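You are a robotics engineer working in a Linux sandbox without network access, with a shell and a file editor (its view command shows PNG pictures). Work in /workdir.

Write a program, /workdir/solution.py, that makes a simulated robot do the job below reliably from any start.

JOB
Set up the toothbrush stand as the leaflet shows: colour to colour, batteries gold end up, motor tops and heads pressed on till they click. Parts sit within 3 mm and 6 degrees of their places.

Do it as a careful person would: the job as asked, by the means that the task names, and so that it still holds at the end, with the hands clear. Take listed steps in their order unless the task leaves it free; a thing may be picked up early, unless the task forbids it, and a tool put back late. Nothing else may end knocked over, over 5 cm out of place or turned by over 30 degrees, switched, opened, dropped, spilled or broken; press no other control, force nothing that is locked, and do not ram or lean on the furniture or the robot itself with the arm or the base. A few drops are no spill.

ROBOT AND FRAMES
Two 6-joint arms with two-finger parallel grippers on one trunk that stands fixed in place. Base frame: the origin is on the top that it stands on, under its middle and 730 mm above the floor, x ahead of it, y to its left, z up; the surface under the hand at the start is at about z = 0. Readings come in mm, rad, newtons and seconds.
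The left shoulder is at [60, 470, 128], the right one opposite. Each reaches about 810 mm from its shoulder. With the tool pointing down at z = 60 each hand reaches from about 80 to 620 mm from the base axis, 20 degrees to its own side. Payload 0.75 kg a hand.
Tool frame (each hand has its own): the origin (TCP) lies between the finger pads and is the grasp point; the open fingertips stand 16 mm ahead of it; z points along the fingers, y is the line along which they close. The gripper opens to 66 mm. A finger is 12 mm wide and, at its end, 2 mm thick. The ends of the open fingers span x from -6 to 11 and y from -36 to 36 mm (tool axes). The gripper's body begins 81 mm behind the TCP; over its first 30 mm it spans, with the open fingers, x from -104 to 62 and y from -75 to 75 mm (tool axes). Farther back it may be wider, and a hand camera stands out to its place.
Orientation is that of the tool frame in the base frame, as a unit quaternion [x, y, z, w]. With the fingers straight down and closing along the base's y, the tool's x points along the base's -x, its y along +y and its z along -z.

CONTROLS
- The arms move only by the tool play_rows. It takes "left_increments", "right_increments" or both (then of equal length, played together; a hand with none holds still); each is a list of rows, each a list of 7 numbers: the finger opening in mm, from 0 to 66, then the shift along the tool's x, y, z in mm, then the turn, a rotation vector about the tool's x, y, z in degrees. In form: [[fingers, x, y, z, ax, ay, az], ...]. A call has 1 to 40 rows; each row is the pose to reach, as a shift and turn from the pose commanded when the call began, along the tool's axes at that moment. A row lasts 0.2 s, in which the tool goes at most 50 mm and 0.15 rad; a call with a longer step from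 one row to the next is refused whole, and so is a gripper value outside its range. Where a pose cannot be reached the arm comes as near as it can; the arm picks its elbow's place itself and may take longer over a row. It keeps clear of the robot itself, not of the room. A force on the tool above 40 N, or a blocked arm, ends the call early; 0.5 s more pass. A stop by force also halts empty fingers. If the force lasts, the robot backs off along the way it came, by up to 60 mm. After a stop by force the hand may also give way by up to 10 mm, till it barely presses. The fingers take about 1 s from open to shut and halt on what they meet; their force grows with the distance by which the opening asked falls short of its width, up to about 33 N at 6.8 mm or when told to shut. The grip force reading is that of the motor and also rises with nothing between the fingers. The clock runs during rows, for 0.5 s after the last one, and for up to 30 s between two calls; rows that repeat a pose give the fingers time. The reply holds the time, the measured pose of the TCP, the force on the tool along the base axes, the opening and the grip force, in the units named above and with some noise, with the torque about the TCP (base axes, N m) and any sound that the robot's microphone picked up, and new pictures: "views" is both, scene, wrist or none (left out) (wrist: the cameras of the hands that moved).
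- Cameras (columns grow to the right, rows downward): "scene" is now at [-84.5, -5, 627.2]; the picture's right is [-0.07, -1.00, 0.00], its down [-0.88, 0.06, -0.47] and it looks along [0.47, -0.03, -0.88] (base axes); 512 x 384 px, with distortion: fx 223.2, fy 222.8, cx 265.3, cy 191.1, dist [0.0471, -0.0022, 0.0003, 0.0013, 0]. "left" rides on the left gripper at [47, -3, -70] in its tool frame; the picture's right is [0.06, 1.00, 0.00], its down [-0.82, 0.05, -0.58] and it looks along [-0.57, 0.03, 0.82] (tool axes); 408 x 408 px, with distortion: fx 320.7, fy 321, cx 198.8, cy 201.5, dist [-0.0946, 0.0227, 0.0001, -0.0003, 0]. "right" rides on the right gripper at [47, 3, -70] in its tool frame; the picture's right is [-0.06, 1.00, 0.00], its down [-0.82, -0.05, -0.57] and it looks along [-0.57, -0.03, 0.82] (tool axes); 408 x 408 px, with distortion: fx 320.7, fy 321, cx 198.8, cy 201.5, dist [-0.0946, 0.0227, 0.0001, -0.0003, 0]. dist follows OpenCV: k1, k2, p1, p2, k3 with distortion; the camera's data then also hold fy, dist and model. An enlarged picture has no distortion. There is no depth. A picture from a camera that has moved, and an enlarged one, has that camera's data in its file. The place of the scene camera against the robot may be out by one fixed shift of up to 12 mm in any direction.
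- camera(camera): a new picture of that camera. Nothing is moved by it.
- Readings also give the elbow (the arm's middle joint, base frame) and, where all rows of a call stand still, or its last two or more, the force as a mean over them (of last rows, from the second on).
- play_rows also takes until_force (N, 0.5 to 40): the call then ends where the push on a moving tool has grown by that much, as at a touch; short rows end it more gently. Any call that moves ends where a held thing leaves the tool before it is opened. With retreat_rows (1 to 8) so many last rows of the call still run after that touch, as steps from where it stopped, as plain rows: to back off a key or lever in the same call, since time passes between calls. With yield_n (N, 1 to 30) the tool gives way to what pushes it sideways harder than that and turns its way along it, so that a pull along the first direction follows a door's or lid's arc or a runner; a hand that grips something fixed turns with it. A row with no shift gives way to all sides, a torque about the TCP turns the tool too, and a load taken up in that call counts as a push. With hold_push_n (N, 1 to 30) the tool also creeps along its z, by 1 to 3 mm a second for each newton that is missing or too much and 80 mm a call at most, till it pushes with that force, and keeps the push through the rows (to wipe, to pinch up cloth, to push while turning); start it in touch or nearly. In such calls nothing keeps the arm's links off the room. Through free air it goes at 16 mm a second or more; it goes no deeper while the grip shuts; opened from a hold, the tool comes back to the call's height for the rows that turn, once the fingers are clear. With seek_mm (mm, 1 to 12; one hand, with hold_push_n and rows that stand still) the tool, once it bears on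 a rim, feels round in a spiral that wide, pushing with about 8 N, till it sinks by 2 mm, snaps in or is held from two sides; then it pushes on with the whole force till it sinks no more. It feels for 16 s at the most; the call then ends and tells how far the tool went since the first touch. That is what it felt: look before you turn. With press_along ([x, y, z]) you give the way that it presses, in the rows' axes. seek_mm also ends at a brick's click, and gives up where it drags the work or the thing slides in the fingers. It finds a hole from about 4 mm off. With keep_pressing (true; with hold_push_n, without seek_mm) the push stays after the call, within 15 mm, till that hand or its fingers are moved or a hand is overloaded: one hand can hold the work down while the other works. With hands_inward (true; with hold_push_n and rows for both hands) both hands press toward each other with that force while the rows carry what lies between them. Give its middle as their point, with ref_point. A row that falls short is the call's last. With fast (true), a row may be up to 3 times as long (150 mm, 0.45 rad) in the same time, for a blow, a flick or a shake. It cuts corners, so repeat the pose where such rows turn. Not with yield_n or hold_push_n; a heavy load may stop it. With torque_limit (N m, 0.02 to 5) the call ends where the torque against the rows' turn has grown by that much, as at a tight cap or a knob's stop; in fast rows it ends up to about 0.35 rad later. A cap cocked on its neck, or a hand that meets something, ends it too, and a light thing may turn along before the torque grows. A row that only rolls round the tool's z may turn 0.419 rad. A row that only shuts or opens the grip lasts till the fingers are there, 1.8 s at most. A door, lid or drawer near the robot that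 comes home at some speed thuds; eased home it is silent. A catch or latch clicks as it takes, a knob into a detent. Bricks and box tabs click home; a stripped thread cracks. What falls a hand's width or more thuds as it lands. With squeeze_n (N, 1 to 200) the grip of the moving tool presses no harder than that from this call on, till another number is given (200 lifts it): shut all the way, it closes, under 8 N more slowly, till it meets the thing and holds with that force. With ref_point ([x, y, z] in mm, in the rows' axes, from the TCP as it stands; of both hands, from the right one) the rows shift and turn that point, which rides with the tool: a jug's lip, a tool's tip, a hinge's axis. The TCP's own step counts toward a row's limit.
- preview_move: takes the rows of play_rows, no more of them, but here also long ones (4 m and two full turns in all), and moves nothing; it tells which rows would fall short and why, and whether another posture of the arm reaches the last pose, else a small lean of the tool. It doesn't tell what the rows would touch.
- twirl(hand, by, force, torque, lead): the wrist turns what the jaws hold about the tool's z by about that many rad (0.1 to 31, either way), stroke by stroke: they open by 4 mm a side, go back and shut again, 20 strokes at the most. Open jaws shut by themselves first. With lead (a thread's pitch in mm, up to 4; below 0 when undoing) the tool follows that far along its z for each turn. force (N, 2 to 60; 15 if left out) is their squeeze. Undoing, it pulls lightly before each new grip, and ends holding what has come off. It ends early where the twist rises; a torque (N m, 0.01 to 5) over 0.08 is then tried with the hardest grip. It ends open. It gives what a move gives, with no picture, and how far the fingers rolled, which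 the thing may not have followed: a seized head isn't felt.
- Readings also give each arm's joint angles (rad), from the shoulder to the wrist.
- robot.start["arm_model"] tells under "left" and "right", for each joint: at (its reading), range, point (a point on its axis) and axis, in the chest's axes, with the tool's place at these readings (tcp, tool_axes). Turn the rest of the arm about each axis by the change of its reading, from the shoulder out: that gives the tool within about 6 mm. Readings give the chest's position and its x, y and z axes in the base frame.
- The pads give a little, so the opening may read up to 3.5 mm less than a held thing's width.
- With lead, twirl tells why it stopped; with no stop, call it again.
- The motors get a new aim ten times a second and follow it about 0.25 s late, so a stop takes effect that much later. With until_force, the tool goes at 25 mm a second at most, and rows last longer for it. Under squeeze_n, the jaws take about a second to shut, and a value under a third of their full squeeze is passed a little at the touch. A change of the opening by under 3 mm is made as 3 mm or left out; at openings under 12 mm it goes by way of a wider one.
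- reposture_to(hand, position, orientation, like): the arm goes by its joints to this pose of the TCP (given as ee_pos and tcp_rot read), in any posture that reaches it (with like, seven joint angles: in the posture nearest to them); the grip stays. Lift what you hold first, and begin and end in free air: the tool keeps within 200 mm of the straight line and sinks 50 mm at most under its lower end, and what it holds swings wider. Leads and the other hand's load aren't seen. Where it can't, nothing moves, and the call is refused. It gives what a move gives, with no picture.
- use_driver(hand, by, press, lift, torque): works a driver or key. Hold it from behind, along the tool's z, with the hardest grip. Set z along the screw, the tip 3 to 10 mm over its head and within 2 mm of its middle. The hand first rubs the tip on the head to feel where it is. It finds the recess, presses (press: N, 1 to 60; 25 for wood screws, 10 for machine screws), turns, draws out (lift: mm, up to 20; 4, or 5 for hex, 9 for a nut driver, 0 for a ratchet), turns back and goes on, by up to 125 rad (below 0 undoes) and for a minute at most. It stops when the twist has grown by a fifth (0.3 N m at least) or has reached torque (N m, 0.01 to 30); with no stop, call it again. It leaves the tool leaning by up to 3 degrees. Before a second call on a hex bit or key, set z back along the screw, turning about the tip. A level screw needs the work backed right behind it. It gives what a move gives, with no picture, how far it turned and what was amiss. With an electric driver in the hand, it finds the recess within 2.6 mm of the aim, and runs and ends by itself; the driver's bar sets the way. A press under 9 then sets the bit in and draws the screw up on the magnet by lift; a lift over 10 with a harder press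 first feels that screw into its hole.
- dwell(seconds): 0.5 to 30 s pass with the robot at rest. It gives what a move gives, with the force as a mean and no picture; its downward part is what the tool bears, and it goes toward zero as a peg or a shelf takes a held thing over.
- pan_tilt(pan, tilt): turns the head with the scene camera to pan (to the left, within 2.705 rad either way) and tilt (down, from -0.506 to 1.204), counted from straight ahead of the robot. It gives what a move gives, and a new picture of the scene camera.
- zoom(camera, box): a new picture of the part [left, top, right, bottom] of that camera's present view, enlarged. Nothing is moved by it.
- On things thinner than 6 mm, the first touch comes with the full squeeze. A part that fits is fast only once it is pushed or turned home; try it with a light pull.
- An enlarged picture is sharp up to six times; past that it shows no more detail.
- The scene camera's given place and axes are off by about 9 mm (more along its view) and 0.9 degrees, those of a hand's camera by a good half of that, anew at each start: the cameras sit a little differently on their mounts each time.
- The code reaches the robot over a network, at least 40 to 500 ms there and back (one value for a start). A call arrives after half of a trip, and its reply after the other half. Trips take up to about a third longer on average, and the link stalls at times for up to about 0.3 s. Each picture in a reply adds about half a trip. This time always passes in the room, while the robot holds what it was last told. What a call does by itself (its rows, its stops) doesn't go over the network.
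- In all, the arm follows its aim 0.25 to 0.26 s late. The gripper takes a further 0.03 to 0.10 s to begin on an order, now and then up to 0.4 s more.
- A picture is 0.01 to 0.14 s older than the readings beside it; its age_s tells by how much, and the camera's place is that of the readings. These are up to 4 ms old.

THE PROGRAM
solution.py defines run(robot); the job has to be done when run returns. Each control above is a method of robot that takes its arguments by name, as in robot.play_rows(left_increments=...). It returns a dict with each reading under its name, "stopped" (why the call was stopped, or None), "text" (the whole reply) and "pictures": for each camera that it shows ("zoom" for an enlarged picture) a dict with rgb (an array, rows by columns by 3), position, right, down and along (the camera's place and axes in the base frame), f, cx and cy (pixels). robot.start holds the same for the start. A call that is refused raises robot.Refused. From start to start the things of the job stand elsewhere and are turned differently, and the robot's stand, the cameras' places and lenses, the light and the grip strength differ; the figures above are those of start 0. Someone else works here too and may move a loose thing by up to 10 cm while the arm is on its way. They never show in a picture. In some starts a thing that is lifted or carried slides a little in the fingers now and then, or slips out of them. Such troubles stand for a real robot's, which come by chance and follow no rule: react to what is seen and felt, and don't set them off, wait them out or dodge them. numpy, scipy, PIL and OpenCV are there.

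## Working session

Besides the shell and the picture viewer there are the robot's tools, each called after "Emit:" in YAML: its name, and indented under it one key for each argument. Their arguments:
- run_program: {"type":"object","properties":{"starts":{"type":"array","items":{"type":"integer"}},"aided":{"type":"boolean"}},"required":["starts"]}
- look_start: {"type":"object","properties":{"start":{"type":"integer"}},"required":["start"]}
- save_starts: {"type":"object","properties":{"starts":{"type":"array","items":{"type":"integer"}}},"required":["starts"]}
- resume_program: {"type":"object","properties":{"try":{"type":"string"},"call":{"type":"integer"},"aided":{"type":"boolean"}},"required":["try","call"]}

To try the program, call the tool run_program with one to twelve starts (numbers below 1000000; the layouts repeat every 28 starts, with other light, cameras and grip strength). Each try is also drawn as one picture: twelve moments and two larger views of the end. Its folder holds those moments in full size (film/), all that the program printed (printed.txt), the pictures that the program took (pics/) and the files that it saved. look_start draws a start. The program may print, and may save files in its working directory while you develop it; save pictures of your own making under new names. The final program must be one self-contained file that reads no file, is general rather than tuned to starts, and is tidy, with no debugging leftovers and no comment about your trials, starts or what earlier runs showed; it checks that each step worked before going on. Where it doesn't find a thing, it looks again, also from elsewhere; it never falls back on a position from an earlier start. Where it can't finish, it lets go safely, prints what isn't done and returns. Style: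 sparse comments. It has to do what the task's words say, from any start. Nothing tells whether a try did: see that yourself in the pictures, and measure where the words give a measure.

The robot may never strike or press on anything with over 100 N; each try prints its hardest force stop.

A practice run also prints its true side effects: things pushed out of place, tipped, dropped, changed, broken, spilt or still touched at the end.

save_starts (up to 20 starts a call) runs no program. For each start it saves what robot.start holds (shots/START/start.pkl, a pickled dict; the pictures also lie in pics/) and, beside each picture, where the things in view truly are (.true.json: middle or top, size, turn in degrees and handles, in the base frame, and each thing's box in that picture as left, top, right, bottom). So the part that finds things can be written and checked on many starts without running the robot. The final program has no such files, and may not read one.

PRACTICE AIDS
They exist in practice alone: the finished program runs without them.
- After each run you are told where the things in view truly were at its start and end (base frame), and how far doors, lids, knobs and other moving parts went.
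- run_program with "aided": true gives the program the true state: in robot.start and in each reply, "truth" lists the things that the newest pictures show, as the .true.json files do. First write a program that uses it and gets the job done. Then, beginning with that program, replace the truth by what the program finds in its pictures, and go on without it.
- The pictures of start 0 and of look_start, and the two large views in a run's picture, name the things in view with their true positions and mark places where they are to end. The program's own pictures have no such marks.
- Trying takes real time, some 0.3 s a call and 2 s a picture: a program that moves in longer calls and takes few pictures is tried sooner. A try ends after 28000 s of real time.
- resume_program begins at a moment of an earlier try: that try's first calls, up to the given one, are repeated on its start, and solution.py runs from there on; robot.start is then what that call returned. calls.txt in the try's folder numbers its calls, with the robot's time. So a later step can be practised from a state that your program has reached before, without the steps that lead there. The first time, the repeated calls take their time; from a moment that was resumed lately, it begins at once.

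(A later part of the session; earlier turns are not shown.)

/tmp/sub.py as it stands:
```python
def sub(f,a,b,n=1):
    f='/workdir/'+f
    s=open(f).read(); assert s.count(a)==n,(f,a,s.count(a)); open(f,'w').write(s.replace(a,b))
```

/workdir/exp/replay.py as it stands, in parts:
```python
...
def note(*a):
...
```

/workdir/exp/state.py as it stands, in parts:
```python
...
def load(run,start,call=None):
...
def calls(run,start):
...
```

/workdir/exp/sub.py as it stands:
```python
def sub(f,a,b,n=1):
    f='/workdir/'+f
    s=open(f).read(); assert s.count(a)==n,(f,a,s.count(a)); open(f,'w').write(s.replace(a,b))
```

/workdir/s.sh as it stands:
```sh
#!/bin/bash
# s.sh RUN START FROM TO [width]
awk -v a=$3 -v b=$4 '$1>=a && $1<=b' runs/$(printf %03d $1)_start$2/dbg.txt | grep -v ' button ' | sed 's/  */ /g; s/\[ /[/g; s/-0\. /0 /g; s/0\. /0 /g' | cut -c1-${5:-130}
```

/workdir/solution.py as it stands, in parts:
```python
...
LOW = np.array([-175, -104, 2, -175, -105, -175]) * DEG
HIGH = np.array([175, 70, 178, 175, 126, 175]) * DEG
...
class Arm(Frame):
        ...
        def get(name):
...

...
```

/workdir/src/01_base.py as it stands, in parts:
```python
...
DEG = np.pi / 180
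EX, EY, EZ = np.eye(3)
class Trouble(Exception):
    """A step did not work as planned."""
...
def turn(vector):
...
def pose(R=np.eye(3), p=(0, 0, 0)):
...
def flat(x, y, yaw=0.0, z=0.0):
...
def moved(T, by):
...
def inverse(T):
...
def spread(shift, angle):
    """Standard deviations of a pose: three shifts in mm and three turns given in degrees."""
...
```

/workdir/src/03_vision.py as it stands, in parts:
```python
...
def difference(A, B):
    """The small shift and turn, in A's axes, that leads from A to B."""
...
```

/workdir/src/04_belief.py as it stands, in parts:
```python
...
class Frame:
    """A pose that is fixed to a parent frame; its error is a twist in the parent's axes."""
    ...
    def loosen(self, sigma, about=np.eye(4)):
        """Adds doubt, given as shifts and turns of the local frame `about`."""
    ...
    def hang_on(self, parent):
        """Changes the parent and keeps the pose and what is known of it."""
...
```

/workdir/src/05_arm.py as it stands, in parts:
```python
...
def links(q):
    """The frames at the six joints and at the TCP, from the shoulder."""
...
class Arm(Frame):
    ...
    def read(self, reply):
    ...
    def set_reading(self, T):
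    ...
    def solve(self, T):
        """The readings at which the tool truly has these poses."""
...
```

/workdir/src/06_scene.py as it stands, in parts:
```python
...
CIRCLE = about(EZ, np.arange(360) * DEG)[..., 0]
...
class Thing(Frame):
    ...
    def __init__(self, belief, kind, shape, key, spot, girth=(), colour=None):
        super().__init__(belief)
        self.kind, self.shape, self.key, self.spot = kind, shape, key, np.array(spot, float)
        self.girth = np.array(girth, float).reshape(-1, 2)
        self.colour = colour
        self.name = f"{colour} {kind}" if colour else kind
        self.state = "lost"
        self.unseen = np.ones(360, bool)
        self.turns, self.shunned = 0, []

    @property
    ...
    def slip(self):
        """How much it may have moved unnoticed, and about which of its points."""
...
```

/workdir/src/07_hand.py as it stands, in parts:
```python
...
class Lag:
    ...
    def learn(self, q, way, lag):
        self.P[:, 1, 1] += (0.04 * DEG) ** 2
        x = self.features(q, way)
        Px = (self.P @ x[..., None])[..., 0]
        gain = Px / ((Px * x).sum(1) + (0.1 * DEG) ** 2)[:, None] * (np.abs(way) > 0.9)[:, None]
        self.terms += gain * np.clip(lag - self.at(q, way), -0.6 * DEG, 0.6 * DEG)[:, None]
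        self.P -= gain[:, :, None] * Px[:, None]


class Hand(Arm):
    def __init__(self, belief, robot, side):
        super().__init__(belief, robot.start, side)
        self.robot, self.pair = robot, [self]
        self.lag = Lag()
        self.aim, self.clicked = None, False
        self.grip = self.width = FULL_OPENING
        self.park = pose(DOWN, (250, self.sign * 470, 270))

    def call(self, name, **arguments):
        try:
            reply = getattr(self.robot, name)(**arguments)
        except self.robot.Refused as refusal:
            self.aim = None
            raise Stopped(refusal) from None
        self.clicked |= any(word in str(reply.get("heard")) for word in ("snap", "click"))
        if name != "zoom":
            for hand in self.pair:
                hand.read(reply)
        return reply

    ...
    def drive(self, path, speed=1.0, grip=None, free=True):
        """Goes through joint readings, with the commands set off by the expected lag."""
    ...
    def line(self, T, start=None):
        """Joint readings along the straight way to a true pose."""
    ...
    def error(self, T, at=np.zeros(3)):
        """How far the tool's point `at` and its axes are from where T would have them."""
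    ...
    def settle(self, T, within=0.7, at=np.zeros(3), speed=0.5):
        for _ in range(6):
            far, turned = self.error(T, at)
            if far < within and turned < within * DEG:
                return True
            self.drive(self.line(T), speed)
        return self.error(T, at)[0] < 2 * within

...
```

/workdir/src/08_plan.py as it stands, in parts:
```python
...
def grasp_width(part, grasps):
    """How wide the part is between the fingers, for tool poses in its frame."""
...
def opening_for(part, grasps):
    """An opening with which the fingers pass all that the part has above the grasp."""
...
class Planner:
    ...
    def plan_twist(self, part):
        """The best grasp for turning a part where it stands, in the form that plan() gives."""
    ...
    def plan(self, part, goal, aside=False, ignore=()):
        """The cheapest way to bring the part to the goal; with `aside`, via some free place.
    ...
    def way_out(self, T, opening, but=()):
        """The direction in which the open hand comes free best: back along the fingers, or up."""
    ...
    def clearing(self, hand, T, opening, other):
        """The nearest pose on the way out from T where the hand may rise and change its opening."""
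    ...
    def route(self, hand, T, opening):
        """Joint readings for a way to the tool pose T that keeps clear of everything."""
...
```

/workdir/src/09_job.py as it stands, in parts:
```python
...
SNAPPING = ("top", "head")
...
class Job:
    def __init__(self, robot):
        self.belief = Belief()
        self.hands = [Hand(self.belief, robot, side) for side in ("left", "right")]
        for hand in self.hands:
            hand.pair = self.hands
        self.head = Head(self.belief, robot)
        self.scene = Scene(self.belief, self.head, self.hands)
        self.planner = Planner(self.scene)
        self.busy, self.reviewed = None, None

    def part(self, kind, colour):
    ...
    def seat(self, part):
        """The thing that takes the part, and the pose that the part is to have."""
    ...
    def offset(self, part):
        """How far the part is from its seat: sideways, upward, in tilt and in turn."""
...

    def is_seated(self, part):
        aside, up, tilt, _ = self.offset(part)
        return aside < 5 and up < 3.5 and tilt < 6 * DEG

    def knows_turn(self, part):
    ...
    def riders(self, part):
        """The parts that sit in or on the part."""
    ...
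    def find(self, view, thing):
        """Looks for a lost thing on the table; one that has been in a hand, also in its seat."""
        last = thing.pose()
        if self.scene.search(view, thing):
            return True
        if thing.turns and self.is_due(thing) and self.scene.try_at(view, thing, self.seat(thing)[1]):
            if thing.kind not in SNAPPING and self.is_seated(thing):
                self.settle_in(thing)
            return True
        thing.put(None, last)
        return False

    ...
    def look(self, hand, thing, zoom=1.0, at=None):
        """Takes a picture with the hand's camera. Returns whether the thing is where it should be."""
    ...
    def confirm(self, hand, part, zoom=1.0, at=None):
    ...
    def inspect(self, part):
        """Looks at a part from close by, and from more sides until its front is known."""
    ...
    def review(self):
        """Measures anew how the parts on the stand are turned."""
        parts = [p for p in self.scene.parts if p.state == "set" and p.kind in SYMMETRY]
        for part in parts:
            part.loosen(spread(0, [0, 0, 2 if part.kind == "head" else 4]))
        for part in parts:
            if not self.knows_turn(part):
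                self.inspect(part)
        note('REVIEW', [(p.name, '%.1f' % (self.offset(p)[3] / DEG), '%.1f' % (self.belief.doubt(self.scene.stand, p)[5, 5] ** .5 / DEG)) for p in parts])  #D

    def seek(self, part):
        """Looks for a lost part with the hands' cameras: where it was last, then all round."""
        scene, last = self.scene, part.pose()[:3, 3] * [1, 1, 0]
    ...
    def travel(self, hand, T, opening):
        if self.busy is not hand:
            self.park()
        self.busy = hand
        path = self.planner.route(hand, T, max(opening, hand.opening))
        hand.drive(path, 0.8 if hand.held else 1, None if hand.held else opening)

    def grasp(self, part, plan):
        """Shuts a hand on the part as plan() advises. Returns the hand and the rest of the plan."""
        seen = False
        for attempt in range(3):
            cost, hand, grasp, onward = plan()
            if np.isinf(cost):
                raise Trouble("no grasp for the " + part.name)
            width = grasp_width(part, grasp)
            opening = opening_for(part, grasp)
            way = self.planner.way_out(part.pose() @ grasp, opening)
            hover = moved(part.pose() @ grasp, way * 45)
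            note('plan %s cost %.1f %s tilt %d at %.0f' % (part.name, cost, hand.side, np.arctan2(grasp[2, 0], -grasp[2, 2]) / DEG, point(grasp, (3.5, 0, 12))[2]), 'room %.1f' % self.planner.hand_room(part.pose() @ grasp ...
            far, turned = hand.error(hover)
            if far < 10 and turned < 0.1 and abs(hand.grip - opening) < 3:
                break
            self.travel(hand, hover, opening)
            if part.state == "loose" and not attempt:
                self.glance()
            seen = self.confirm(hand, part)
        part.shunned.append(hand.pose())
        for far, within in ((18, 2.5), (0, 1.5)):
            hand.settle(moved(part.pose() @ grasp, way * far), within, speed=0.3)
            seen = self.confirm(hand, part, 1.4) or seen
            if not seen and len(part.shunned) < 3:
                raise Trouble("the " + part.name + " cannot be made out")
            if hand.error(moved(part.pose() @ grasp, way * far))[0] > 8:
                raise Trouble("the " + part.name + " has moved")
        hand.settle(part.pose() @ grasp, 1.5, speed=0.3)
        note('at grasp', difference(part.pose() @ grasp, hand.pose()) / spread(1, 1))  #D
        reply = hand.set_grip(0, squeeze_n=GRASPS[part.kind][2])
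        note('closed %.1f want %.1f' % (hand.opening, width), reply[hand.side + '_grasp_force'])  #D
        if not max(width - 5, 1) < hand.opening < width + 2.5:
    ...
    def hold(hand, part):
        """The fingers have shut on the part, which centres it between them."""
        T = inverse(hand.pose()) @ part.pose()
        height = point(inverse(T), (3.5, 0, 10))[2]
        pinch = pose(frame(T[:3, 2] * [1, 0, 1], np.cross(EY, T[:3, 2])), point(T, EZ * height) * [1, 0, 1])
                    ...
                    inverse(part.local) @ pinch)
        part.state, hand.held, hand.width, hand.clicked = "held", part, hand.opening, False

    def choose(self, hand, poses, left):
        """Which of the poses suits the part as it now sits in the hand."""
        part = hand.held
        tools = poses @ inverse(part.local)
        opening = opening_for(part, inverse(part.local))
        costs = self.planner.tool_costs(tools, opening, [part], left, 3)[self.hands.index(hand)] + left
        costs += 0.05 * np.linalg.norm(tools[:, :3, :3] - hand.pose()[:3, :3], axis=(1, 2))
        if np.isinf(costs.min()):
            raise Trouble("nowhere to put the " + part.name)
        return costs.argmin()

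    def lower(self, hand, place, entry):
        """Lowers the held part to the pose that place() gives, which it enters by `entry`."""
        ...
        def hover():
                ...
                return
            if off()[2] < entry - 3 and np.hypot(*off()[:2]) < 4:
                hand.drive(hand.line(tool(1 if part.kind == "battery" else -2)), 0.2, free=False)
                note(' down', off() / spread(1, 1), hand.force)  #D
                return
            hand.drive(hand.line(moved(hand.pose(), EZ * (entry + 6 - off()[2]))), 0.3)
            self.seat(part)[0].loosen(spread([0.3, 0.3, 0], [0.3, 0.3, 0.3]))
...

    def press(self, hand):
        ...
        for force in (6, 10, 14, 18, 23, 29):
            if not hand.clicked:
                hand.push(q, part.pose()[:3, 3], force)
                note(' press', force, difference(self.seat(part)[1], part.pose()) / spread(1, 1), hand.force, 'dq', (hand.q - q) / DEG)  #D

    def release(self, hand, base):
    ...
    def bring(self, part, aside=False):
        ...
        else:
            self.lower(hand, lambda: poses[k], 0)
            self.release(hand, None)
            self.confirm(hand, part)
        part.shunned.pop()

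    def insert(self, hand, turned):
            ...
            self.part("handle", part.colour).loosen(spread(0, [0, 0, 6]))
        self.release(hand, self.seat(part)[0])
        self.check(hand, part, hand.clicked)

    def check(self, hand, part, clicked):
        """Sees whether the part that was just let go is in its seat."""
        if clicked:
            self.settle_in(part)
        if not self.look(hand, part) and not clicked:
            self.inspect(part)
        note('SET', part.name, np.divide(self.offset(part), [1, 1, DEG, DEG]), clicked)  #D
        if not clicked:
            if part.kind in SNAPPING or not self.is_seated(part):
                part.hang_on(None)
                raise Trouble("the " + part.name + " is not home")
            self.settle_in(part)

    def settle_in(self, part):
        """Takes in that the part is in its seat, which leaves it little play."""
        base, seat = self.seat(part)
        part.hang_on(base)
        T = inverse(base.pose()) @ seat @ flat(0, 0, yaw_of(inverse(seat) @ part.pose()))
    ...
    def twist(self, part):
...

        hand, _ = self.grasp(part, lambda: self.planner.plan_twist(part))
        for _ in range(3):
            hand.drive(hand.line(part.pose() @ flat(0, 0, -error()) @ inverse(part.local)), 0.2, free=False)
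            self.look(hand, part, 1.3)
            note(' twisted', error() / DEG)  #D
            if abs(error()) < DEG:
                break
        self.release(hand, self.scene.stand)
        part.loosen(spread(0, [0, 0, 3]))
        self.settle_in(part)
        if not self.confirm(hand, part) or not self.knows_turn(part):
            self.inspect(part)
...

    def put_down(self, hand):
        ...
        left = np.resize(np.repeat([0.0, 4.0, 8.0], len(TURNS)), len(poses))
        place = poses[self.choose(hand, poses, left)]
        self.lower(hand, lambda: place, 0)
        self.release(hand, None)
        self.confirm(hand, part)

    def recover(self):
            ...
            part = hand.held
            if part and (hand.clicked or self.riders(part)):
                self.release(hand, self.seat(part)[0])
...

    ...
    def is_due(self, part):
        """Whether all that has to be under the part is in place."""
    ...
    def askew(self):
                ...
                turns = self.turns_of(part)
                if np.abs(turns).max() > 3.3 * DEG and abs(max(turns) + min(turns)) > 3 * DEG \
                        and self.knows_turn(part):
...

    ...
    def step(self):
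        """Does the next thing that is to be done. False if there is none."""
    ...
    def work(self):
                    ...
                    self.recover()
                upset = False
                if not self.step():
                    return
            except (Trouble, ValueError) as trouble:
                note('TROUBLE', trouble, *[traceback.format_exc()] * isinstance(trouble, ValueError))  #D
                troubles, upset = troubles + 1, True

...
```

```bash
cd /workdir && cat > /tmp/p.py <<'E'
exec(open('exp/sub.py').read())
J='src/09_job.py'
sub(J,'''        self.busy = hand
        path = self.planner.route(hand, T, max(opening, hand.opening))
        hand.drive(path, 0.8 if hand.held else 1, None if hand.held else opening)
''','''        self.busy = hand
        if hand.held:
            hand.drive(self.planner.route(hand, T, hand.opening), 0.8)
            return
        before, start = hand.opening, hand.pose()
        out = self.planner.clearing(hand, start, before, opening)
        if out is not start:
            hand.drive(hand.line(out), 0.5)
        over = self.planner.clearing(hand, T, opening, before)
        hand.drive(self.planner.route(hand, over, max(opening, before)), 1, opening)
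        if over is not T:
            hand.drive(hand.line(T), 0.5)
''')
sub(J,'''        self.busy, self.reviewed = None, None
''','''        self.busy, self.reviewed, self.trying = None, None, None
''')
sub(J,'''            far, turned = hand.error(hover)
''','''            self.trying = part, hover
            far, turned = hand.error(hover)
''')
sub(J,'''        part.shunned.append(hand.pose())
''','')
sub(J,'''len(part.shunned) < 3:''','''len(part.shunned) < 2:''')
sub(J,'''            self.lower(hand, lambda: poses[k], 0)
            self.release(hand, None)
            self.confirm(hand, part)
        part.shunned.pop()
''','''            self.set_down(hand, poses[k])

    def set_down(self, hand, place):
        """Lets the held part go at a free place, which is shunned from then on if that fails."""
        part = hand.held
        self.planner.shunned.append(place[:3, 3])
        self.lower(hand, lambda: place, 0)
        self.planner.shunned.pop()
        self.release(hand, None)
        self.confirm(hand, part)
''')
sub(J,'''        place = poses[self.choose(hand, poses, left)]
        self.lower(hand, lambda: place, 0)
        self.release(hand, None)
        self.confirm(hand, part)
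''','''        self.set_down(hand, poses[self.choose(hand, poses, left)])
''')
sub(J,'''                upset = False
                if not self.step():
                    return
            except (Trouble, ValueError) as trouble:
''','''                upset, self.trying = False, None
                if not self.step():
                    return
            except (Trouble, ValueError) as trouble:
                if self.trying and not upset:
                    self.trying[0].shunned.append(self.trying[1])
''')
sub(J,'''            self.inspect(part)
        hand, (poses, left) = self.grasp(''','''            self.inspect(part)
        if self.is_due(part) and self.is_home(part):
            self.settle_in(part)
            return
        hand, (poses, left) = self.grasp(''')
sub(J,'''    def is_seated(self, part):
        aside, up, tilt, _ = self.offset(part)
        return aside < 5 and up < 3.5 and tilt < 6 * DEG
''','''    def is_home(self, part):
        aside, up, tilt, _ = self.offset(part)
        return aside < 5 and up < 3.5 and tilt < 6 * DEG and (part.clicked or part.kind not in SNAPPING)
''')
sub(J,'''            if thing.kind not in SNAPPING and self.is_seated(thing):
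''','''            if self.is_home(thing):
''')
sub(J,'''        self.release(hand, self.seat(part)[0])
        self.check(hand, part, hand.clicked)

    def check(self, hand, part, clicked):
        """Sees whether the part that was just let go is in its seat."""
        if clicked:
            self.settle_in(part)
        if not self.look(hand, part) and not clicked:
            self.inspect(part)
        note('SET', part.name, np.divide(self.offset(part), [1, 1, DEG, DEG]), clicked)  #D
        if not clicked:
            if part.kind in SNAPPING or not self.is_seated(part):
                part.hang_on(None)
                raise Trouble("the " + part.name + " is not home")
            self.settle_in(part)
''','''        self.release(hand, self.seat(part)[0])
        self.check(hand, part)

    def check(self, hand, part):
        """Sees whether the part that was just let go is in its seat."""
        if part.clicked:
            self.settle_in(part)
        seen = self.look(hand, part)
        note('SET', part.name, np.divide(self.offset(part), [1, 1, DEG, DEG]), part.clicked)  #D
        if part.clicked:
            return
        if not seen or not self.is_home(part):
            part.loosen(*part.slip())
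            self.inspect(part)
            note('SET again', part.name, np.divide(self.offset(part), [1, 1, DEG, DEG]))  #D
        if not self.is_home(part):
            part.hang_on(None)
            raise Trouble("the " + part.name + " is not home")
        self.settle_in(part)
''')
sub(J,'''        part.state, hand.held, hand.width, hand.clicked = "held", part, hand.opening, False
''','''        part.state, part.clicked = "held", False
        hand.held, hand.width = part, hand.opening
''')
sub(J,'''            if not hand.clicked:
''','''            if not part.clicked:
''')
sub(J,'''(hand.clicked or self.riders(part))''','''(part.clicked or self.riders(part))''')
H='src/07_hand.py'
sub(H,'''        self.aim, self.clicked = None, False
''','''        self.aim = None
''')
sub(H,'''        self.clicked |= any(word in str(reply.get("heard")) for word in ("snap", "click"))
''','''        if self.held and any(word in str(reply.get("heard")) for word in ("snap", "click")):
            self.held.clicked = True
''')
S='src/06_scene.py'
sub(S,'''        self.turns, self.shunned = 0, []
''','''        self.turns, self.shunned, self.clicked = 0, [], False
''')
# retries of a blocked entry
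sub(J,'''        part = hand.held
        within = 1.0 if entry and part.kind == "head" else 1.8

        def tool(height):
            return place() @ pose(p=EZ * height) @ inverse(part.local)

        def off():
            return difference(place(), part.pose())
''','''        part, aside = hand.held, np.zeros(3)
        within = 1.0 if entry and part.kind == "head" else 1.8

        def tool(height):
            return moved(place(), aside) @ pose(p=EZ * height) @ inverse(part.local)

        def off():
            return difference(moved(place(), aside), part.pose())
''')
sub(J,'''        for _ in range(6):
            hover()
''','''        for attempt in range(7):
            aside = turn(EZ * 2.4 * attempt) @ EX * within * (attempt > 1)
            hover()
''')
E
python3 /tmp/p.py; grep -c 'heard' runs/020_start5/dbg.txt; grep -h 'SOUND' runs/0{19,20}*/dbg.txt | cut -d' ' -f3- | sed 's/[0-9.]\+/N/g' | sort | uniq -c; ./s.sh 20 11 60 103 110 | grep -E 'entered|hover|plan|closed'; ./s.sh 20 10 715 755 110 | grep -E 'entered|hover|plan|closed'
```

```text
8
     84 heard snap
60 closed 26.6 want 27.7 19.1
66 hover [-0.1 -1.4 21. 0.3 -0.9 0.4]
67 entered [-1.5 -1.7 18.3 -0.7 0.6 -0.1] [6.8 9.1 6.4]
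70 hover [1.2 -0.6 16.8 1. -0.8 -0.3]
71 entered [-1.6 1.4 15.2 -0.2 0.2 -0.3] [5.1 9.6 4.5]
74 hover [0.7 -0.4 20.6 0.4 -0.2 -0.2]
75 entered [-1.7 2.2 14. 0 0 -0.3] [1.7 2.4 8.6]
78 hover [-0.7 -1.6 22.4 0 -0.1 -0.1]
79 entered [-2.1 1.2 14.7 -0.3 0.1 0.1] [3.2 3.6 11.1]
82 hover [0.5 -1.3 25.9 0.6 0.4 -6.6]
84 hover [3. -1.4 22.1 -0.1 0.1 0.3]
86 hover [1.7 -1.3 21.6 0.2 -0.8 -8.5]
88 hover [-0.7 -2. 25.8 -0.3 -0.4 -0.9]
90 hover [2.7 -1.4 21.1 0.3 -0.4 4.5]
92 hover [0.8 -2. 19.2 0.5 0.2 1. ]
93 entered [0 -1.5 16.2 -0.6 0.1 0.1] [5.6 9.6 5.1]
96 hover [1.2 -2.4 22.9 -0.9 0 -2.6]
98 hover [1. -1.1 23.6 0.2 -0.6 -1.5]
100 hover [1.4 0 20.4 0.3 -0.3 -0.7]
101 entered [-2.5 1.7 13.5 0.1 0 -0.2] [-0.1 0.4 7.7]
716 hover [0.2 2.4 21.3 0.3 -0.1 -0.1]
718 hover [0.8 1.7 21.3 0.3 0.2 0 ]
719 entered [1.9 4.2 13.9 1.6 -0.6 -0.1] [3.8 7.2 11.8]
722 hover [-0.1 2. 19.1 0.3 0 -0.1]
724 hover [-0.2 -0.1 18.6 -0.3 0.2 0 ]
725 entered [0.7 4. 13.8 1.2 -0.1 0.3] [1.7 2.4 10.6]
728 hover [0.6 2.6 20.5 0.2 -0.1 0 ]
730 hover [0.3 1.9 20.3 -0.2 -0.1 0.2]
732 hover [0.8 2.9 19.3 0.1 -0.2 0.1]
734 hover [-0.6 2. 19.1 0 0.2 0.1]
736 hover [-0.1 1.2 19.2 -0.1 0.2 -0.2]
738 hover [0.4 2. 19.9 -0.1 0.2 -0.1]
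739 entered [0.9 3.1 14. 1.2 -0.3 0.1] [5.2 9.6 6.5]
742 hover [0 3.2 20.9 0.2 -0.1 0 ]
744 hover [-0.9 2. 20.8 -0.2 0.1 0.2]
746 hover [-0.2 3.5 20.9 0.2 -0.1 0.1]
748 hover [0.8 2.5 19.6 0.3 0 -0.1]
750 hover [0.8 2. 18.6 0.3 0 -0.1]
752 hover [-0.7 0.5 18.3 -0.2 0.2 0.1]
753 entered [-0.1 0.5 11. 0.4 -0.2 0.2] [-0.4 3.8 4.8]
```

```bash
cd /workdir && ./s.sh 20 10 700 760 110 | head -50; cat > /tmp/f.py <<'E'
exec(open('/workdir/exp/state.py').read())
np.set_printoptions(precision=2,suppress=True,linewidth=200)
cs=calls(20,10); j=load(20,10,716)
for n in range(726,754):
    c=cs[n]
    if c[0]!='play_rows': continue
    side='left' if 'left_increments' in c[1] else 'right'; h=j.hands[side=='right']
    h.read(c[2]); rows=np.array(c[1][side+'_increments'])
    print(n,side,len(rows),rows[-1,1:],h.q/DEG,h.reading[:3,3])
print(h.lag.terms/DEG)
E
python3 /tmp/f.py
```

```text
700 v229 True d [0 0 0 0.1 0 0 ] cam 0.1 n3 GONE beaker
700 hover [0.2 1.8 19. 0 0 -0.1]
702 v230 True d [0 0 0 0.1 0 0 ] cam 0.2 n3 GONE beaker
702 hover [-0.5 1.3 18.8 0 0.2 -0.1]
704 v231 True d [0 0 0 0 0 -0.] cam 0.2 n3 GONE beaker
704 hover [-0.6 0.7 19.2 -0.2 0.2 -0.1]
705 entered [0.1 1.6 14. 0.7 -0.2 0.2] [1.7 5.8 4.3]
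708 v232 True d [0 0 0 -0.2 0 0 ] cam 0.2 n3 GONE beaker
708 hover [-0.7 2.9 21. 0.1 -0.1 0.2]
710 v233 True d [0 0 0 -0.2 -0.1 0 ] cam 0.3 n3 GONE beaker
710 hover [-0.7 3.3 20.9 0.2 -0.1 0.3]
712 v234 True d [0 0 0 0.1 0 0 ] cam 0.1 n3 GONE beaker
712 hover [0 2.8 21.1 0.2 -0.1 -0.1]
714 v235 True d [0 0 0 0 0 -0.] cam 0.1 n3 GONE beaker
714 hover [0.1 2.5 21.2 0.2 -0.1 -0.1]
716 v236 True d [0 0 0 0.1 0 0 ] cam 0.1 n3 GONE beaker
716 hover [0.2 2.4 21.3 0.3 -0.1 -0.1]
718 v237 True d [0 0 0 0.1 0 0 ] cam 0.1 n3 GONE beaker
718 hover [0.8 1.7 21.3 0.3 0.2 0 ]
719 entered [1.9 4.2 13.9 1.6 -0.6 -0.1] [3.8 7.2 11.8]
722 v238 True d [0 0 0 0 0 -0.] cam 0.3 n3 GONE beaker
722 hover [-0.1 2. 19.1 0.3 0 -0.1]
724 v239 True d [0 0 0 0.2 0 0 ] cam 0.2 n3 GONE beaker
724 hover [-0.2 -0.1 18.6 -0.3 0.2 0 ]
725 entered [0.7 4. 13.8 1.2 -0.1 0.3] [1.7 2.4 10.6]
728 v240 True d [0 0 0 -0.1 0 0 ] cam 0.4 n3 GONE beaker
728 hover [0.6 2.6 20.5 0.2 -0.1 0 ]
730 v241 True d [0 0 0 -0.2 0 0 ] cam 0.2 n3 GONE beaker
730 hover [0.3 1.9 20.3 -0.2 -0.1 0.2]
732 v242 True d [0 0 0 0 0 -0.] cam 0.2 n3 GONE beaker
732 hover [0.8 2.9 19.3 0.1 -0.2 0.1]
734 v243 True d [0 0 0 0.2 0 0 ] cam 0.2 n3 GONE beaker
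734 hover [-0.6 2. 19.1 0 0.2 0.1]
736 v244 True d [0 0 0 0.1 0 0 ] cam 0.2 n3 GONE beaker
736 hover [-0.1 1.2 19.2 -0.1 0.2 -0.2]
738 v245 True d [0 0 0 -0.2 0 0 ] cam 0.2 n3 GONE beaker
738 hover [0.4 2. 19.9 -0.1 0.2 -0.1]
739 entered [0.9 3.1 14. 1.2 -0.3 0.1] [5.2 9.6 6.5]
742 v246 True d [0 0 0 0 0 -0.] cam 0.3 n3 GONE beaker
742 hover [0 3.2 20.9 0.2 -0.1 0 ]
744 v247 True d [0 0 0 -0.1 0 0 ] cam 0.2 n3 GONE beaker
744 hover [-0.9 2. 20.8 -0.2 0.1 0.2]
746 v248 True d [0 0 0 0 0 -0.] cam 0.2 n3 GONE beaker
746 hover [-0.2 3.5 20.9 0.2 -0.1 0.1]
748 v249 True d [0 0 0 0 0 -0.] cam 0.3 n3 GONE beaker
748 hover [0.8 2.5 19.6 0.3 0 -0.1]
750 v250 True d [0 0 0 0.2 0 0 ] cam 0.3 n3 GONE beaker
750 hover [0.8 2. 18.6 0.3 0 -0.1]
752 v251 True d [0 0 0 0 0 0.] cam 0.1 n3 GONE beaker
752 hover [-0.7 0.5 18.3 -0.2 0.2 0.1]
726 right 2 [-12.03  -2.97 -26.44   1.01  -2.74   0.04] [ 65.16  19.97  72.54   9.3   71.84 -26.78] [247.4   8.  186.4]
727 right 2 [ 7.69  5.49  4.54 -0.58  2.18  0.06] [ 65.24  19.98  72.59   8.69  73.02 -26.33] [246.6   3.7 184.6]
729 right 2 [ 1.93 -5.79 -0.35  0.14 -0.17  0.33] [ 65.28  19.93  72.72   8.63  73.12 -26.53] [246.1   3.  184.2]
731 right 2 [-0.16  0.27  0.08 -0.12 -0.3  -0.11] [ 65.23  19.89  73.04   8.77  72.43 -26.6 ] [246.7   4.  183.2]
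733 right 2 [ 0.61  0.59 -0.43 -0.14  0.15 -0.02] [ 65.22  19.87  73.05   9.03  72.83 -26.61] [245.3   3.1 183.1]
735 right 2 [-0.48 -1.29 -0.39  0.35 -0.01  0.58] [ 65.19  19.86  73.04   8.92  72.98 -26.29] [245.7   2.4 183.1]
737 right 2 [-0.33  0.16 -0.1  -0.03 -0.1  -0.64] [ 65.08  19.82  73.02   9.09  72.76 -26.44] [246.4   3.  183.8]
739 right 6 [ 1.95  4.19 13.97 -0.28 -0.31 -0.4 ] [ 65.06  19.54  74.85   9.51  69.85 -27.23] [247.    5.9 177.9]
740 right 2 [ -9.68  -3.56 -17.62   0.76  -1.83   0.27] [ 65.09  19.57  73.58   9.49  70.82 -27.1 ] [247.3   7.3 184.6]
741 right 2 [ 4.01  3.72  8.47 -0.75  2.24  0.02] [ 65.24  19.71  73.02   8.98  72.55 -26.59] [245.7   3.9 184.9]
743 right 2 [ 4.52 -3.42 -4.86  0.1  -0.3   0.18] [ 65.26  19.74  72.92   8.97  72.98 -26.54] [245.1   3.  184.9]
745 right 2 [ 0.18 -0.46  0.41  0.04 -0.17  0.07] [ 65.21  19.69  73.09   9.06  72.37 -26.66] [245.9   4.2 184.9]
747 right 2 [ 0.44 -0.37  0.14  0.09  0.13  0.01] [ 65.06  19.62  73.45   9.09  72.08 -26.61] [246.9   3.4 183.6]
749 right 2 [-0.04  2.94  0.56 -0.15  0.33 -0.36] [ 65.08  19.58  73.69   9.02  72.02 -26.6 ] [246.7   2.7 182.5]
751 right 2 [-1.26  2.75 -0.32 -0.1   0.14 -0.09] [ 65.11  19.57  73.68   9.15  72.39 -26.81] [245.5   1.9 182.4]
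753 right 5 [ 5.14 -5.64 16.29  0.01  0.08  0.44] [ 65.19  19.57  75.19   9.12  70.21 -27.09] [246.    3.6 175.1]
[[ 0.   -0.18  0.37]
 [ 0.15  0.06  0.51]
 [ 0.18 -0.33  0.49]
 [ 0.78 -0.01  0.12]
 [ 0.35  0.17  0.1 ]
 [ 0.   -0.45  0.31]]
```

```bash
cd /workdir && cat > st.py <<'E'
import sys,glob,re,collections,numpy as np
np.set_printoptions(precision=1,suppress=True)
S=collections.defaultdict(list); E=collections.defaultdict(list)
for run in sys.argv[1:]:
  for f in sorted(glob.glob('runs/%03d_start*/dbg.txt'%int(run))):
    kind=None
    for l in open(f):
        if ' closed ' in l: nh=ne=0
        m=re.match(r'\d+ plan (?:\w+ )?(beaker|tube|handle|battery|top|head) ',l)
        if m: kind=m.group(1)
        if ' hover ' in l: nh+=1; last=np.array(l.split('[')[1].split(']')[0].split(),float)
        if ' entered ' in l:
            ne+=1; e=np.array(l.split('[')[1].split(']')[0].split(),float)
            if e[2]>4: E[kind].append(np.r_[np.hypot(*last[:2]),np.hypot(*e[:2]),e[2]])
        if re.match(r'\d+ SET (?!again)',l) or 'does not go in' in l: S[kind].append((nh,ne))
for k,v in S.items():
    v=np.array(v); e=np.array(E[k]); print(k,len(v),'hovers mean %.1f'%v[:,0].mean(),'entries',np.bincount(v[:,1]),'hover err',np.percentile(e[:,0],[50,90]),'entered err',np.percentile(e[:,1],[50,90]),'z',np.percentile(e[:,2],[10,50,75,90]))
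E
python3 st.py 19 20
```

```text
tube 14 hovers mean 3.3 entries [ 0 11  0  1  0  0  2] hover err [1.2 1.7] entered err [1.4 3. ] z [ 6.9 13.1 14.  15.7]Traceback (most recent call last):
  File "/workdir/st.py", line 17, in <module>
    v=np.array(v); e=np.array(E[k]); print(k,len(v),'hovers mean %.1f'%v[:,0].mean(),'entries',np.bincount(v[:,1]),'hover err',np.percentile(e[:,0],[50,90]),'entered err',np.percentile(e[:,1],[50,90]),'z',np.percentile(e[:,2],[10,50,75,90]))
                                                                                                                                             ~^^^^^
IndexError: too many indices for array: array is 1-dimensional, but 2 were indexed
```

```bash
cd /workdir && sed -i 's/if e\[2\]>4: E/if e[2]>(4 if kind!="beaker" else -9): E/' st.py && python3 st.py 19 20; grep -n 'def tube_shape' -B8 -A16 src/02_shapes.py; grep -n 'def stand_shape' -A24 src/02_shapes.py
```

```text
tube 14 hovers mean 3.3 entries [ 0 11  0  1  0  0  2] hover err [1.2 1.7] entered err [1.4 3. ] z [ 6.9 13.1 14.  15.7]
beaker 12 hovers mean 1.1 entries [ 0 12] hover err [1.  1.7] entered err [0.7 1.4] z [-0.6  0.5  1.4  1.7]
handle 49 hovers mean 1.1 entries [ 0 49] hover err [0.8 1.5] entered err [0.6 0.9] z [19.7 20.4 21.1 22. ]
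battery 42 hovers mean 1.2 entries [ 0 42] hover err [0.7 1.2] entered err [0.8 1.3] z [26.9 28.3 28.9 29.6]
top 42 hovers mean 1.5 entries [ 0 39  3] hover err [1.  1.6] entered err [0.7 2.3] z [ 5.7  6.8  7.7 10.8]
head 43 hovers mean 3.9 entries [ 0 37  2  0  2  1  1] hover err [0.7 1.4] entered err [1.6 3.2] z [ 7.7  9.2 11.2 14. ]
161-    return Shape(neck + brush,
162-                 [post(0, 17, 6.5), post(17, 53, 6.5, 3.3), box(-10.5, 3.3, -6.7, 6.7, 53, 67)])
163-
164-
165-def beaker_shape():
166-    return Shape(lathe([(0, 24, ORANGE), (75, 28)]) + [patch(75, 25.6, HOLE)], [post(0, 75, 24, 28)], True)
167-
168-
169:def tube_shape():
170-    body = [piece(ring(*a), ring(*b), TEAL) for a, b in zip(TUBE, TUBE[1:])]
171-    return Shape(lathe([(0, 14, WHITE), (16, 14)]) + body,
172-                 [post(0, 45, 14.5, 16), box(-12.5, 12.5, -18, 18, 45, 66),
173-                  box(-9.5, 9.5, -19.5, 19.5, 66, 84), box(-6, 6, -21, 21, 84, 98),
174-                  box(-3.5, 3.5, -21.5, 21.5, 98, 110)])
175-
176-
177-def stand_shape():
178-    def plate(z, inset):
179-        return square(z, -62.5 + inset, 62.5 - inset, -110 + inset, 110 - inset, 4 - inset)
180-
181-    pieces = [piece(plate(0, 0), plate(PLATE_Z - 1.5, 0), WHITE),
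182-              piece(plate(PLATE_Z - 1.5, 0), plate(PLATE_Z, 1.5), WHITE)]
183-    blocks = [box(-62.5, 62.5, -110, 110, 0, PLATE_Z)]
184-    cups = [((SOCKET_X, ROW[name]), 18.2, SOCKET_Z, colour) for name, colour in COLOURS.items()]
185-    for at, radius, z, colour in cups + [(BEAKER_AT, 28.6, 24, OTHER), (TUBE_AT, 18.5, 32, OTHER)]:
177:def stand_shape():
178-    def plate(z, inset):
179-        return square(z, -62.5 + inset, 62.5 - inset, -110 + inset, 110 - inset, 4 - inset)
180-
181-    pieces = [piece(plate(0, 0), plate(PLATE_Z - 1.5, 0), WHITE),
182-              piece(plate(PLATE_Z - 1.5, 0), plate(PLATE_Z, 1.5), WHITE)]
183-    blocks = [box(-62.5, 62.5, -110, 110, 0, PLATE_Z)]
184-    cups = [((SOCKET_X, ROW[name]), 18.2, SOCKET_Z, colour) for name, colour in COLOURS.items()]
185-    for at, radius, z, colour in cups + [(BEAKER_AT, 28.6, 24, OTHER), (TUBE_AT, 18.5, 32, OTHER)]:
186-        pieces += lathe([(PLATE_Z, radius, colour), (z, radius)], at)
187-        pieces.append(patch(z, radius - 4.5, OTHER, at))
188-        blocks.append(post(PLATE_Z, z, radius, at=at))
189-    return Shape(pieces, blocks, pitch=1.6, count=2400)
190-
191-
192-def board_shape(radius, z):
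193-    """A parts board with its row of holders or pins."""
194-    h, row = BOARD_HALF, [(-68, y * 55 / 54) for y in ROW.values()]
195-    return Shape([piece(square(0, -h, h, -h, h), square(BOARD_Z, -h, h, -h, h), BOARD)]
196-                 + [lathe([(BOARD_Z, radius, OTHER), (z, radius)], at)[0] for at in row],
197-                 [box(-h, h, -h, h, 0, BOARD_Z)] + [post(BOARD_Z, z, radius, at=at) for at in row])
198-
199-
200-def leaflet_shape():
201-    h, run = LEAFLET_HALF, LEAFLET_RUN
```

```bash
cd /workdir && for f in runs/0{19,20}_start*/dbg.txt; do awk -v f=$f '/=====/{t=($3=="tube")} t&&/entered|plan|down|SET/{gsub(/ +/," "); print substr(f,10,7), substr($0,1,75)}' $f; done | grep -E 'start(11|8|4|3|2|1)/? ' | head -60; ./s.sh 20 11 60 80 110 | grep ' v'
```

```text
start1/ 28 plan tube cost 1.1 right tilt -15 at 36 room 20.0
start1/ 32 plan tube cost 1.1 right tilt -15 at 36 room 20.0
start1/ 46 entered [-0.9 0. 8.4 -0.1 -0.1 -0. ] [0.7 2.5 2. ]
start1/ 47 down [-1. -0.8 1.2 -0.1 -0.1 -0.2] [4.4 6.1 6.2]
start1/ 50 SET tube [ 0.6 -2.9 2.3 -1.8] False
start2/ 49 plan tube cost 1.1 right tilt -15 at 36 room 20.0
start2/ 54 plan tube cost 1.0 right tilt -15 at 36 room 20.0
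start2/ 56 plan tube cost 1.0 right tilt -15 at 36 room 20.0
start2/ 72 entered [ 0.4 -0. 12.8 -0. -0. -0.1] [0.9 0.6 8.1]
start2/ 73 down [ 0.2 -0. 0.9 -0.2 0. -0.2] [0. 2.3 5.8]
start2/ 78 SET tube [ 1. 1.4 0.8 -0.5] False
start3/ 30 plan tube cost 0.3 right tilt 0 at 84 room 20.0
start3/ 34 plan tube cost 0.3 right tilt 0 at 84 room 20.0
start3/ 48 entered [-0.3 0.4 7.6 0.2 0.2 0. ] [-0.1 1.9 2.2]
start3/ 49 down [-0. 0.5 -0.9 0.2 0.1 -0. ] [1. 0.1 3.5]
start3/ 52 SET tube [ 2.1 -1.8 1. 0.3] False
start4/ 51 plan tube cost 1.8 right tilt -15 at 36 room 20.0
start4/ 71 plan tube cost 15.1 right tilt -89 at 40 room 4.8
start4/ 75 plan tube cost 11.1 right tilt -89 at 65 room 4.3
start4/ 77 plan tube cost 11.6 right tilt 59 at 39 room 2.0
start4/ 103 entered [ 1.2 -1.6 5.5 -0.3 -0.5 0.4] [ 0. -7.6 2.5]
start4/ 104 down [-0.6 -2. 3. -0.4 0.4 0.1] [-0.5 -2.2 7.8]
start4/ 107 SET tube [ 0.8 2. 2.9 -0.1] False
start11 50 plan tube cost 1.3 right tilt -15 at 36 room 20.0
start11 55 plan tube cost 1.2 right tilt -15 at 36 room 20.0
start11 67 entered [-1.5 -1.7 18.3 -0.7 0.6 -0.1] [6.8 9.1 6.4]
start11 71 entered [-1.6 1.4 15.2 -0.2 0.2 -0.3] [5.1 9.6 4.5]
start11 75 entered [-1.7 2.2 14. 0. -0. -0.3] [1.7 2.4 8.6]
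start11 79 entered [-2.1 1.2 14.7 -0.3 0.1 0.1] [ 3.2 3.6 11.1]
start11 93 entered [-0. -1.5 16.2 -0.6 0.1 0.1] [5.6 9.6 5.1]
start11 101 entered [-2.5 1.7 13.5 0.1 -0. -0.2] [-0.1 0.4 7.7]
start11 109 entered [-1. -0.7 1.9 -0.4 0. -0.1] [-0.6 2.7 7. ]
start11 125 plan tube cost 1.0 left tilt 0 at 61 room 20.0
start11 129 plan tube cost 1.0 left tilt 0 at 61 room 20.0
start11 144 entered [-0.9 0.2 5.2 -0. 0.1 0. ] [ 4.8 -5.5 1.2]
start11 145 down [-0.3 -0.5 -0.3 -0.4 -0.1 0.1] [-0.4 0.9 4.2]
start11 148 SET tube [ 0.8 -2.9 1. 0.3] False
start11 799 plan tube cost 9.3 left tilt 59 at 40 room 6.0
start11 803 plan tube cost 9.5 left tilt 59 at 40 room 4.7
start11 817 entered [-1.2 0.3 2.3 0.4 0.1 0. ] [-4.5 1.8 5.9]
start11 820 plan tube cost 1.1 left tilt 0 at 61 room 20.0
start11 824 plan tube cost 1.0 left tilt 0 at 61 room 20.0
start11 836 entered [ 0. -0.2 11.5 0.1 0. 0.1] [-1.6 1.9 2.3]
start11 837 down [-0.5 1. 2.6 0.3 0.2 0.1] [ 1.2 -0.2 3.3]
start11 840 SET tube [ 1.6 -0.3 0.6 0. ] False
start8/ 30 plan tube cost 1.1 right tilt -15 at 36 room 20.0
start8/ 34 plan tube cost 1.1 right tilt -15 at 36 room 18.0
start8/ 61 plan tube cost 5.6 right tilt 40 at 38 room 11.5
start8/ 65 plan tube cost 6.6 right tilt 40 at 41 room 5.0
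start8/ 67 plan tube cost 6.7 right tilt 40 at 41 room 5.6
start8/ 84 entered [ 0.7 1. 14. 0.8 -0.1 0.1] [-0.9 -1.4 5.4]
start8/ 88 entered [ 1. 0.7 13.6 0.7 -0.3 0.2] [-0.3 -3.4 5.2]
start8/ 92 entered [ 1.7 1.8 13.4 0.7 -0.4 -0. ] [-0.5 -0.2 5.9]
start8/ 100 entered [ 0.4 -0.1 13.7 0.4 -0.1 0.1] [-2.8 -7.6 4.3]
start8/ 104 entered [ 0.7 2.1 13.4 0.6 -0.2 0.3] [-0.9 1.1 6.6]
start8/ 110 entered [ 3. 0.4 12.8 0.4 -0.3 -0.1] [-1.7 -5.3 5.3]
start8/ 111 down [ 6.9 1.3 11. 0.8 -1. -0.5] [ 0.2 -0.7 10.7]
start8/ 116 SET tube [ 4.5 -0. 3.1 -11.1] False
start8/ 612 plan tube cost 0.5 left tilt 15 at 84 room 20.0
start8/ 614 plan tube cost 0.5 left tilt 15 at 84 room 20.0
62 v17 True d [0.9 3.6 3.1 -1.1 -0.4 -0.2] cam 0.7 n5
64 v18 True d [-0.4 -0.3 -0.1 1. -0.6 -0.5] cam 2.4 n4
66 v19 True d [-0.4 0.7 0.7 0 -0.8 0.6] cam 1.3 n2
70 v20 True d [-0.4 -0.5 -0.9 0.4 -0.6 -0.3] cam 0.2 n2
74 v21 True d [-0.1 -0.3 -0.2 0.3 0 0 ] cam 0.1 n2
78 v22 True d [0 0 0 0 0 -0.] cam 0.2 n2
```

```bash
cd /workdir && cat > /tmp/f.py <<'E'
import glob,re,numpy as np,collections
np.set_printoptions(precision=2,suppress=True)
pairs=[];D=collections.defaultdict(list)
for f in glob.glob('runs/019_start*/dbg.txt')+glob.glob('runs/020_start*/dbg.txt'):
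    prev=None
    for l in open(f):
        m=re.match(r'\d+ plan (?:\w+ )?(beaker|tube|handle|battery|top|head) ',l)
        if m: kind=m.group(1)
        if ' hover ' in l:
            e=np.array(l.split('[')[1].split(']')[0].split(),float)
            if prev is not None and kind=='head' and abs(e[3:]).max()<1.5: pairs.append(np.r_[prev[:2],e[:2]])
            prev=e
        elif ' entered ' in l: prev=None
        if ' down ' in l: D[kind].append(np.array(l.split('[')[1].split(']')[0].split(),float)[:3])
p=np.array(pairs); print(len(p),p.std(0),[(p[:,k]@p[:,k+2])/(p[:,k]@p[:,k]) for k in (0,1)])
for k,v in D.items(): v=np.array(v); print(k,np.percentile(v[:,2],[0,50,90,100]),np.percentile(np.hypot(v[:,0],v[:,1]),[50,90,100]))
E
python3 /tmp/f.py
```

```text
107 [1.1  1.57 0.85 1.32] [np.float64(0.5369883040935669), np.float64(0.6847337845121879)]
beaker [-3.3  -1.7  -0.62  0.2 ] [0.66 1.08 1.1 ]
tube [-2.6   1.2   2.92 11.  ] [1.12 2.42 7.02]
handle [-1.6  -0.2   1.02  2.2 ] [0.58 1.06 2.86]
battery [-1.    1.6   2.88  3.7 ] [0.6  1.06 1.51]
top [-0.6   0.2   1.28 11.2 ] [1.19 2.38 5.54]
head [2.   4.65 6.78 8.1 ] [3.01 4.25 6.51]
```

```bash
cd /workdir && cat > /tmp/p.py <<'E'
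exec(open('exp/sub.py').read())
J='src/09_job.py'
sub(J,'''            aside = turn(EZ * 2.4 * attempt) @ EX * within * (attempt > 1)
''','''            aside = turn(EZ * 2.4 * attempt) @ EX * (within + 0.6) * (attempt > 1)
''')
sub(J,'''            if off()[2] < entry - 3 and np.hypot(*off()[:2]) < 4:
                hand.drive(hand.line(tool(1 if part.kind == "battery" else -2)), 0.2, free=False)
                note(' down', off() / spread(1, 1), hand.force)  #D
                return
''','''            if off()[2] > entry - 4 and part.kind not in SNAPPING:
                wiggle = moved(tool(entry - 7), np.vstack([CIRCLE[::30] * 4, -EZ]))
                hand.drive(hand.solve(wiggle), 0.1, free=False)
                note(' wiggled', off() / spread(1, 1), hand.force)  #D
            if off()[2] < entry - 2 and np.hypot(*off()[:2]) < 4.5:
                hand.drive(hand.line(tool(1 if part.kind == "battery" else -2)), 0.2, free=False)
                note(' down', off() / spread(1, 1), hand.force)  #D
                if off()[2] < entry - 4:
                    return
''')
H='src/07_hand.py'
sub(H,'(0.04 * DEG) ** 2\n        x =','(0.07 * DEG) ** 2\n        x =')
sub(H,'(0.1 * DEG) ** 2)[:, None]','(0.08 * DEG) ** 2)[:, None]')
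# twist
sub(J,'''        hand, _ = self.grasp(part, lambda: self.planner.plan_twist(part))
        for _ in range(3):
            hand.drive(hand.line(part.pose() @ flat(0, 0, -error()) @ inverse(part.local)), 0.2, free=False)
            self.look(hand, part, 1.3)
            note(' twisted', error() / DEG)  #D
            if abs(error()) < DEG:
                break
''','''        hand, _ = self.grasp(part, lambda: self.planner.plan_twist(part))
        goal = part.pose() @ flat(0, 0, -error()) @ inverse(part.local)
        for _ in range(2):
            hand.drive(hand.line(goal), 0.2, free=False)
            note(' twisted', error() / DEG)  #D
            if abs(error()) < 0.7 * DEG:
                break
''')
sub(J,'''        part.loosen(spread(0, [0, 0, 3]))
        self.settle_in(part)
''','''        part.loosen(spread(0, [0, 0, 2]))
        self.settle_in(part)
''')
sub(J,'''                if np.abs(turns).max() > 3.3 * DEG and''','''                if np.abs(turns).max() > 3.8 * DEG and''')
E
python3 /tmp/p.py; cat >> exp/state.py <<'E'
_load=load
def load(*a):
    j=_load(*a); sc=j.scene
    if not hasattr(sc,'base'):
        sc.base=Frame(j.belief); sc.far_edge=650; j.planner.shunned=[]; j.trying=None
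        for p in sc.parts: p.clicked=False
    return j
E
cat > exp/t_route.py <<'E'
exec(open('/workdir/exp/state.py').read())
import sys,copy
def put(hand,T): hand.set_reading(hand.mount@links(np.clip(hand.solve(T),LOW,HIGH))[-1])
def fake(hand):
    def drive(path,speed=1,grip=None,free=True):
        hand.set_reading(hand.mount@links(path[-1])[-1]); hand.moves+=1
        if grip is not None: hand.opening=hand.grip=float(grip)
    hand.drive=drive; hand.moves=0
run=int(sys.argv[1]); start=int(sys.argv[2]); n=f=0; extra=0
for call in (0,200,400,600,2000):
    job=load(run,start,call)
    for h in job.hands: fake(h)
    for part in [p for p in job.scene.parts if p.state in('loose','set')][call//200%2::2]:
        keep=part.parent,part.local,part.state
        if part.state=='set' and (part.kind not in('handle','tube')): continue
        if part.kind=='battery' and not part.colour: part.colour='red'
        stage='plan'
        try:
            cost,hand,grasp,onward=job.planner.plan_twist(part) if part.state=='set' else job.planner.plan(part,job.seat(part)[1],True)
            if np.isinf(cost): print(start,call,part.name,'no grasp'); continue
            n+=1; opening=opening_for(part,grasp); T=part.pose()@grasp
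            stage='hover'; m=hand.moves; job.travel(hand,moved(T,job.planner.way_out(T,opening)*45),opening); extra+=hand.moves-m-1
            if part.state=='set': continue
            put(hand,T); hand.opening=float(grasp_width(part,grasp)); job.hold(hand,part); put(hand,moved(T,EZ*40))
            poses,left=onward; stage='choose'; k=job.choose(hand,poses,left); stage='carry %s'%poses[k][:3,3]
            job.travel(hand,poses[k]@pose(p=EZ*0)@inverse(part.local)+np.outer([0,0,25,0],[0,0,0,1]),hand.opening)
        except Trouble as t:
            f+=1; print(start,call,part.name,stage,t,hand.pose()[:3,3].round(),hand.q); put(hand,hand.park)
        part.parent,part.local,part.state=keep; hand.held=None; hand.opening=66.
print(start,'cases',n,'failed',f,'extra legs',extra)
E
nproc; time (for s in 5 6 7 8 9 10 11 12; do OMP_NUM_THREADS=1 python3 exp/t_route.py 20 $s > /tmp/r$s.txt 2>&1 & done; wait); cat /tmp/r{5,6,7,8,9,10,11,12}.txt
```

```text
2
5 cases 26 failed 0 extra legs 0
6 cases 27 failed 0 extra legs 2
7 cases 43 failed 0 extra legs 0
8 cases 31 failed 0 extra legs 2
9 cases 30 failed 0 extra legs 1
10 cases 32 failed 0 extra legs 0
11 200 tube hover no free way for the left hand [123. 123.  91.] [-1.91  0.51  1.9   1.06  1.65 -2.6 ]
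11 400 battery no grasp
11 600 battery no grasp
11 cases 36 failed 1 extra legs 0
12 cases 26 failed 0 extra legs 0
real	1m21.212s
user	2m34.077s
sys	0m1.579s
```

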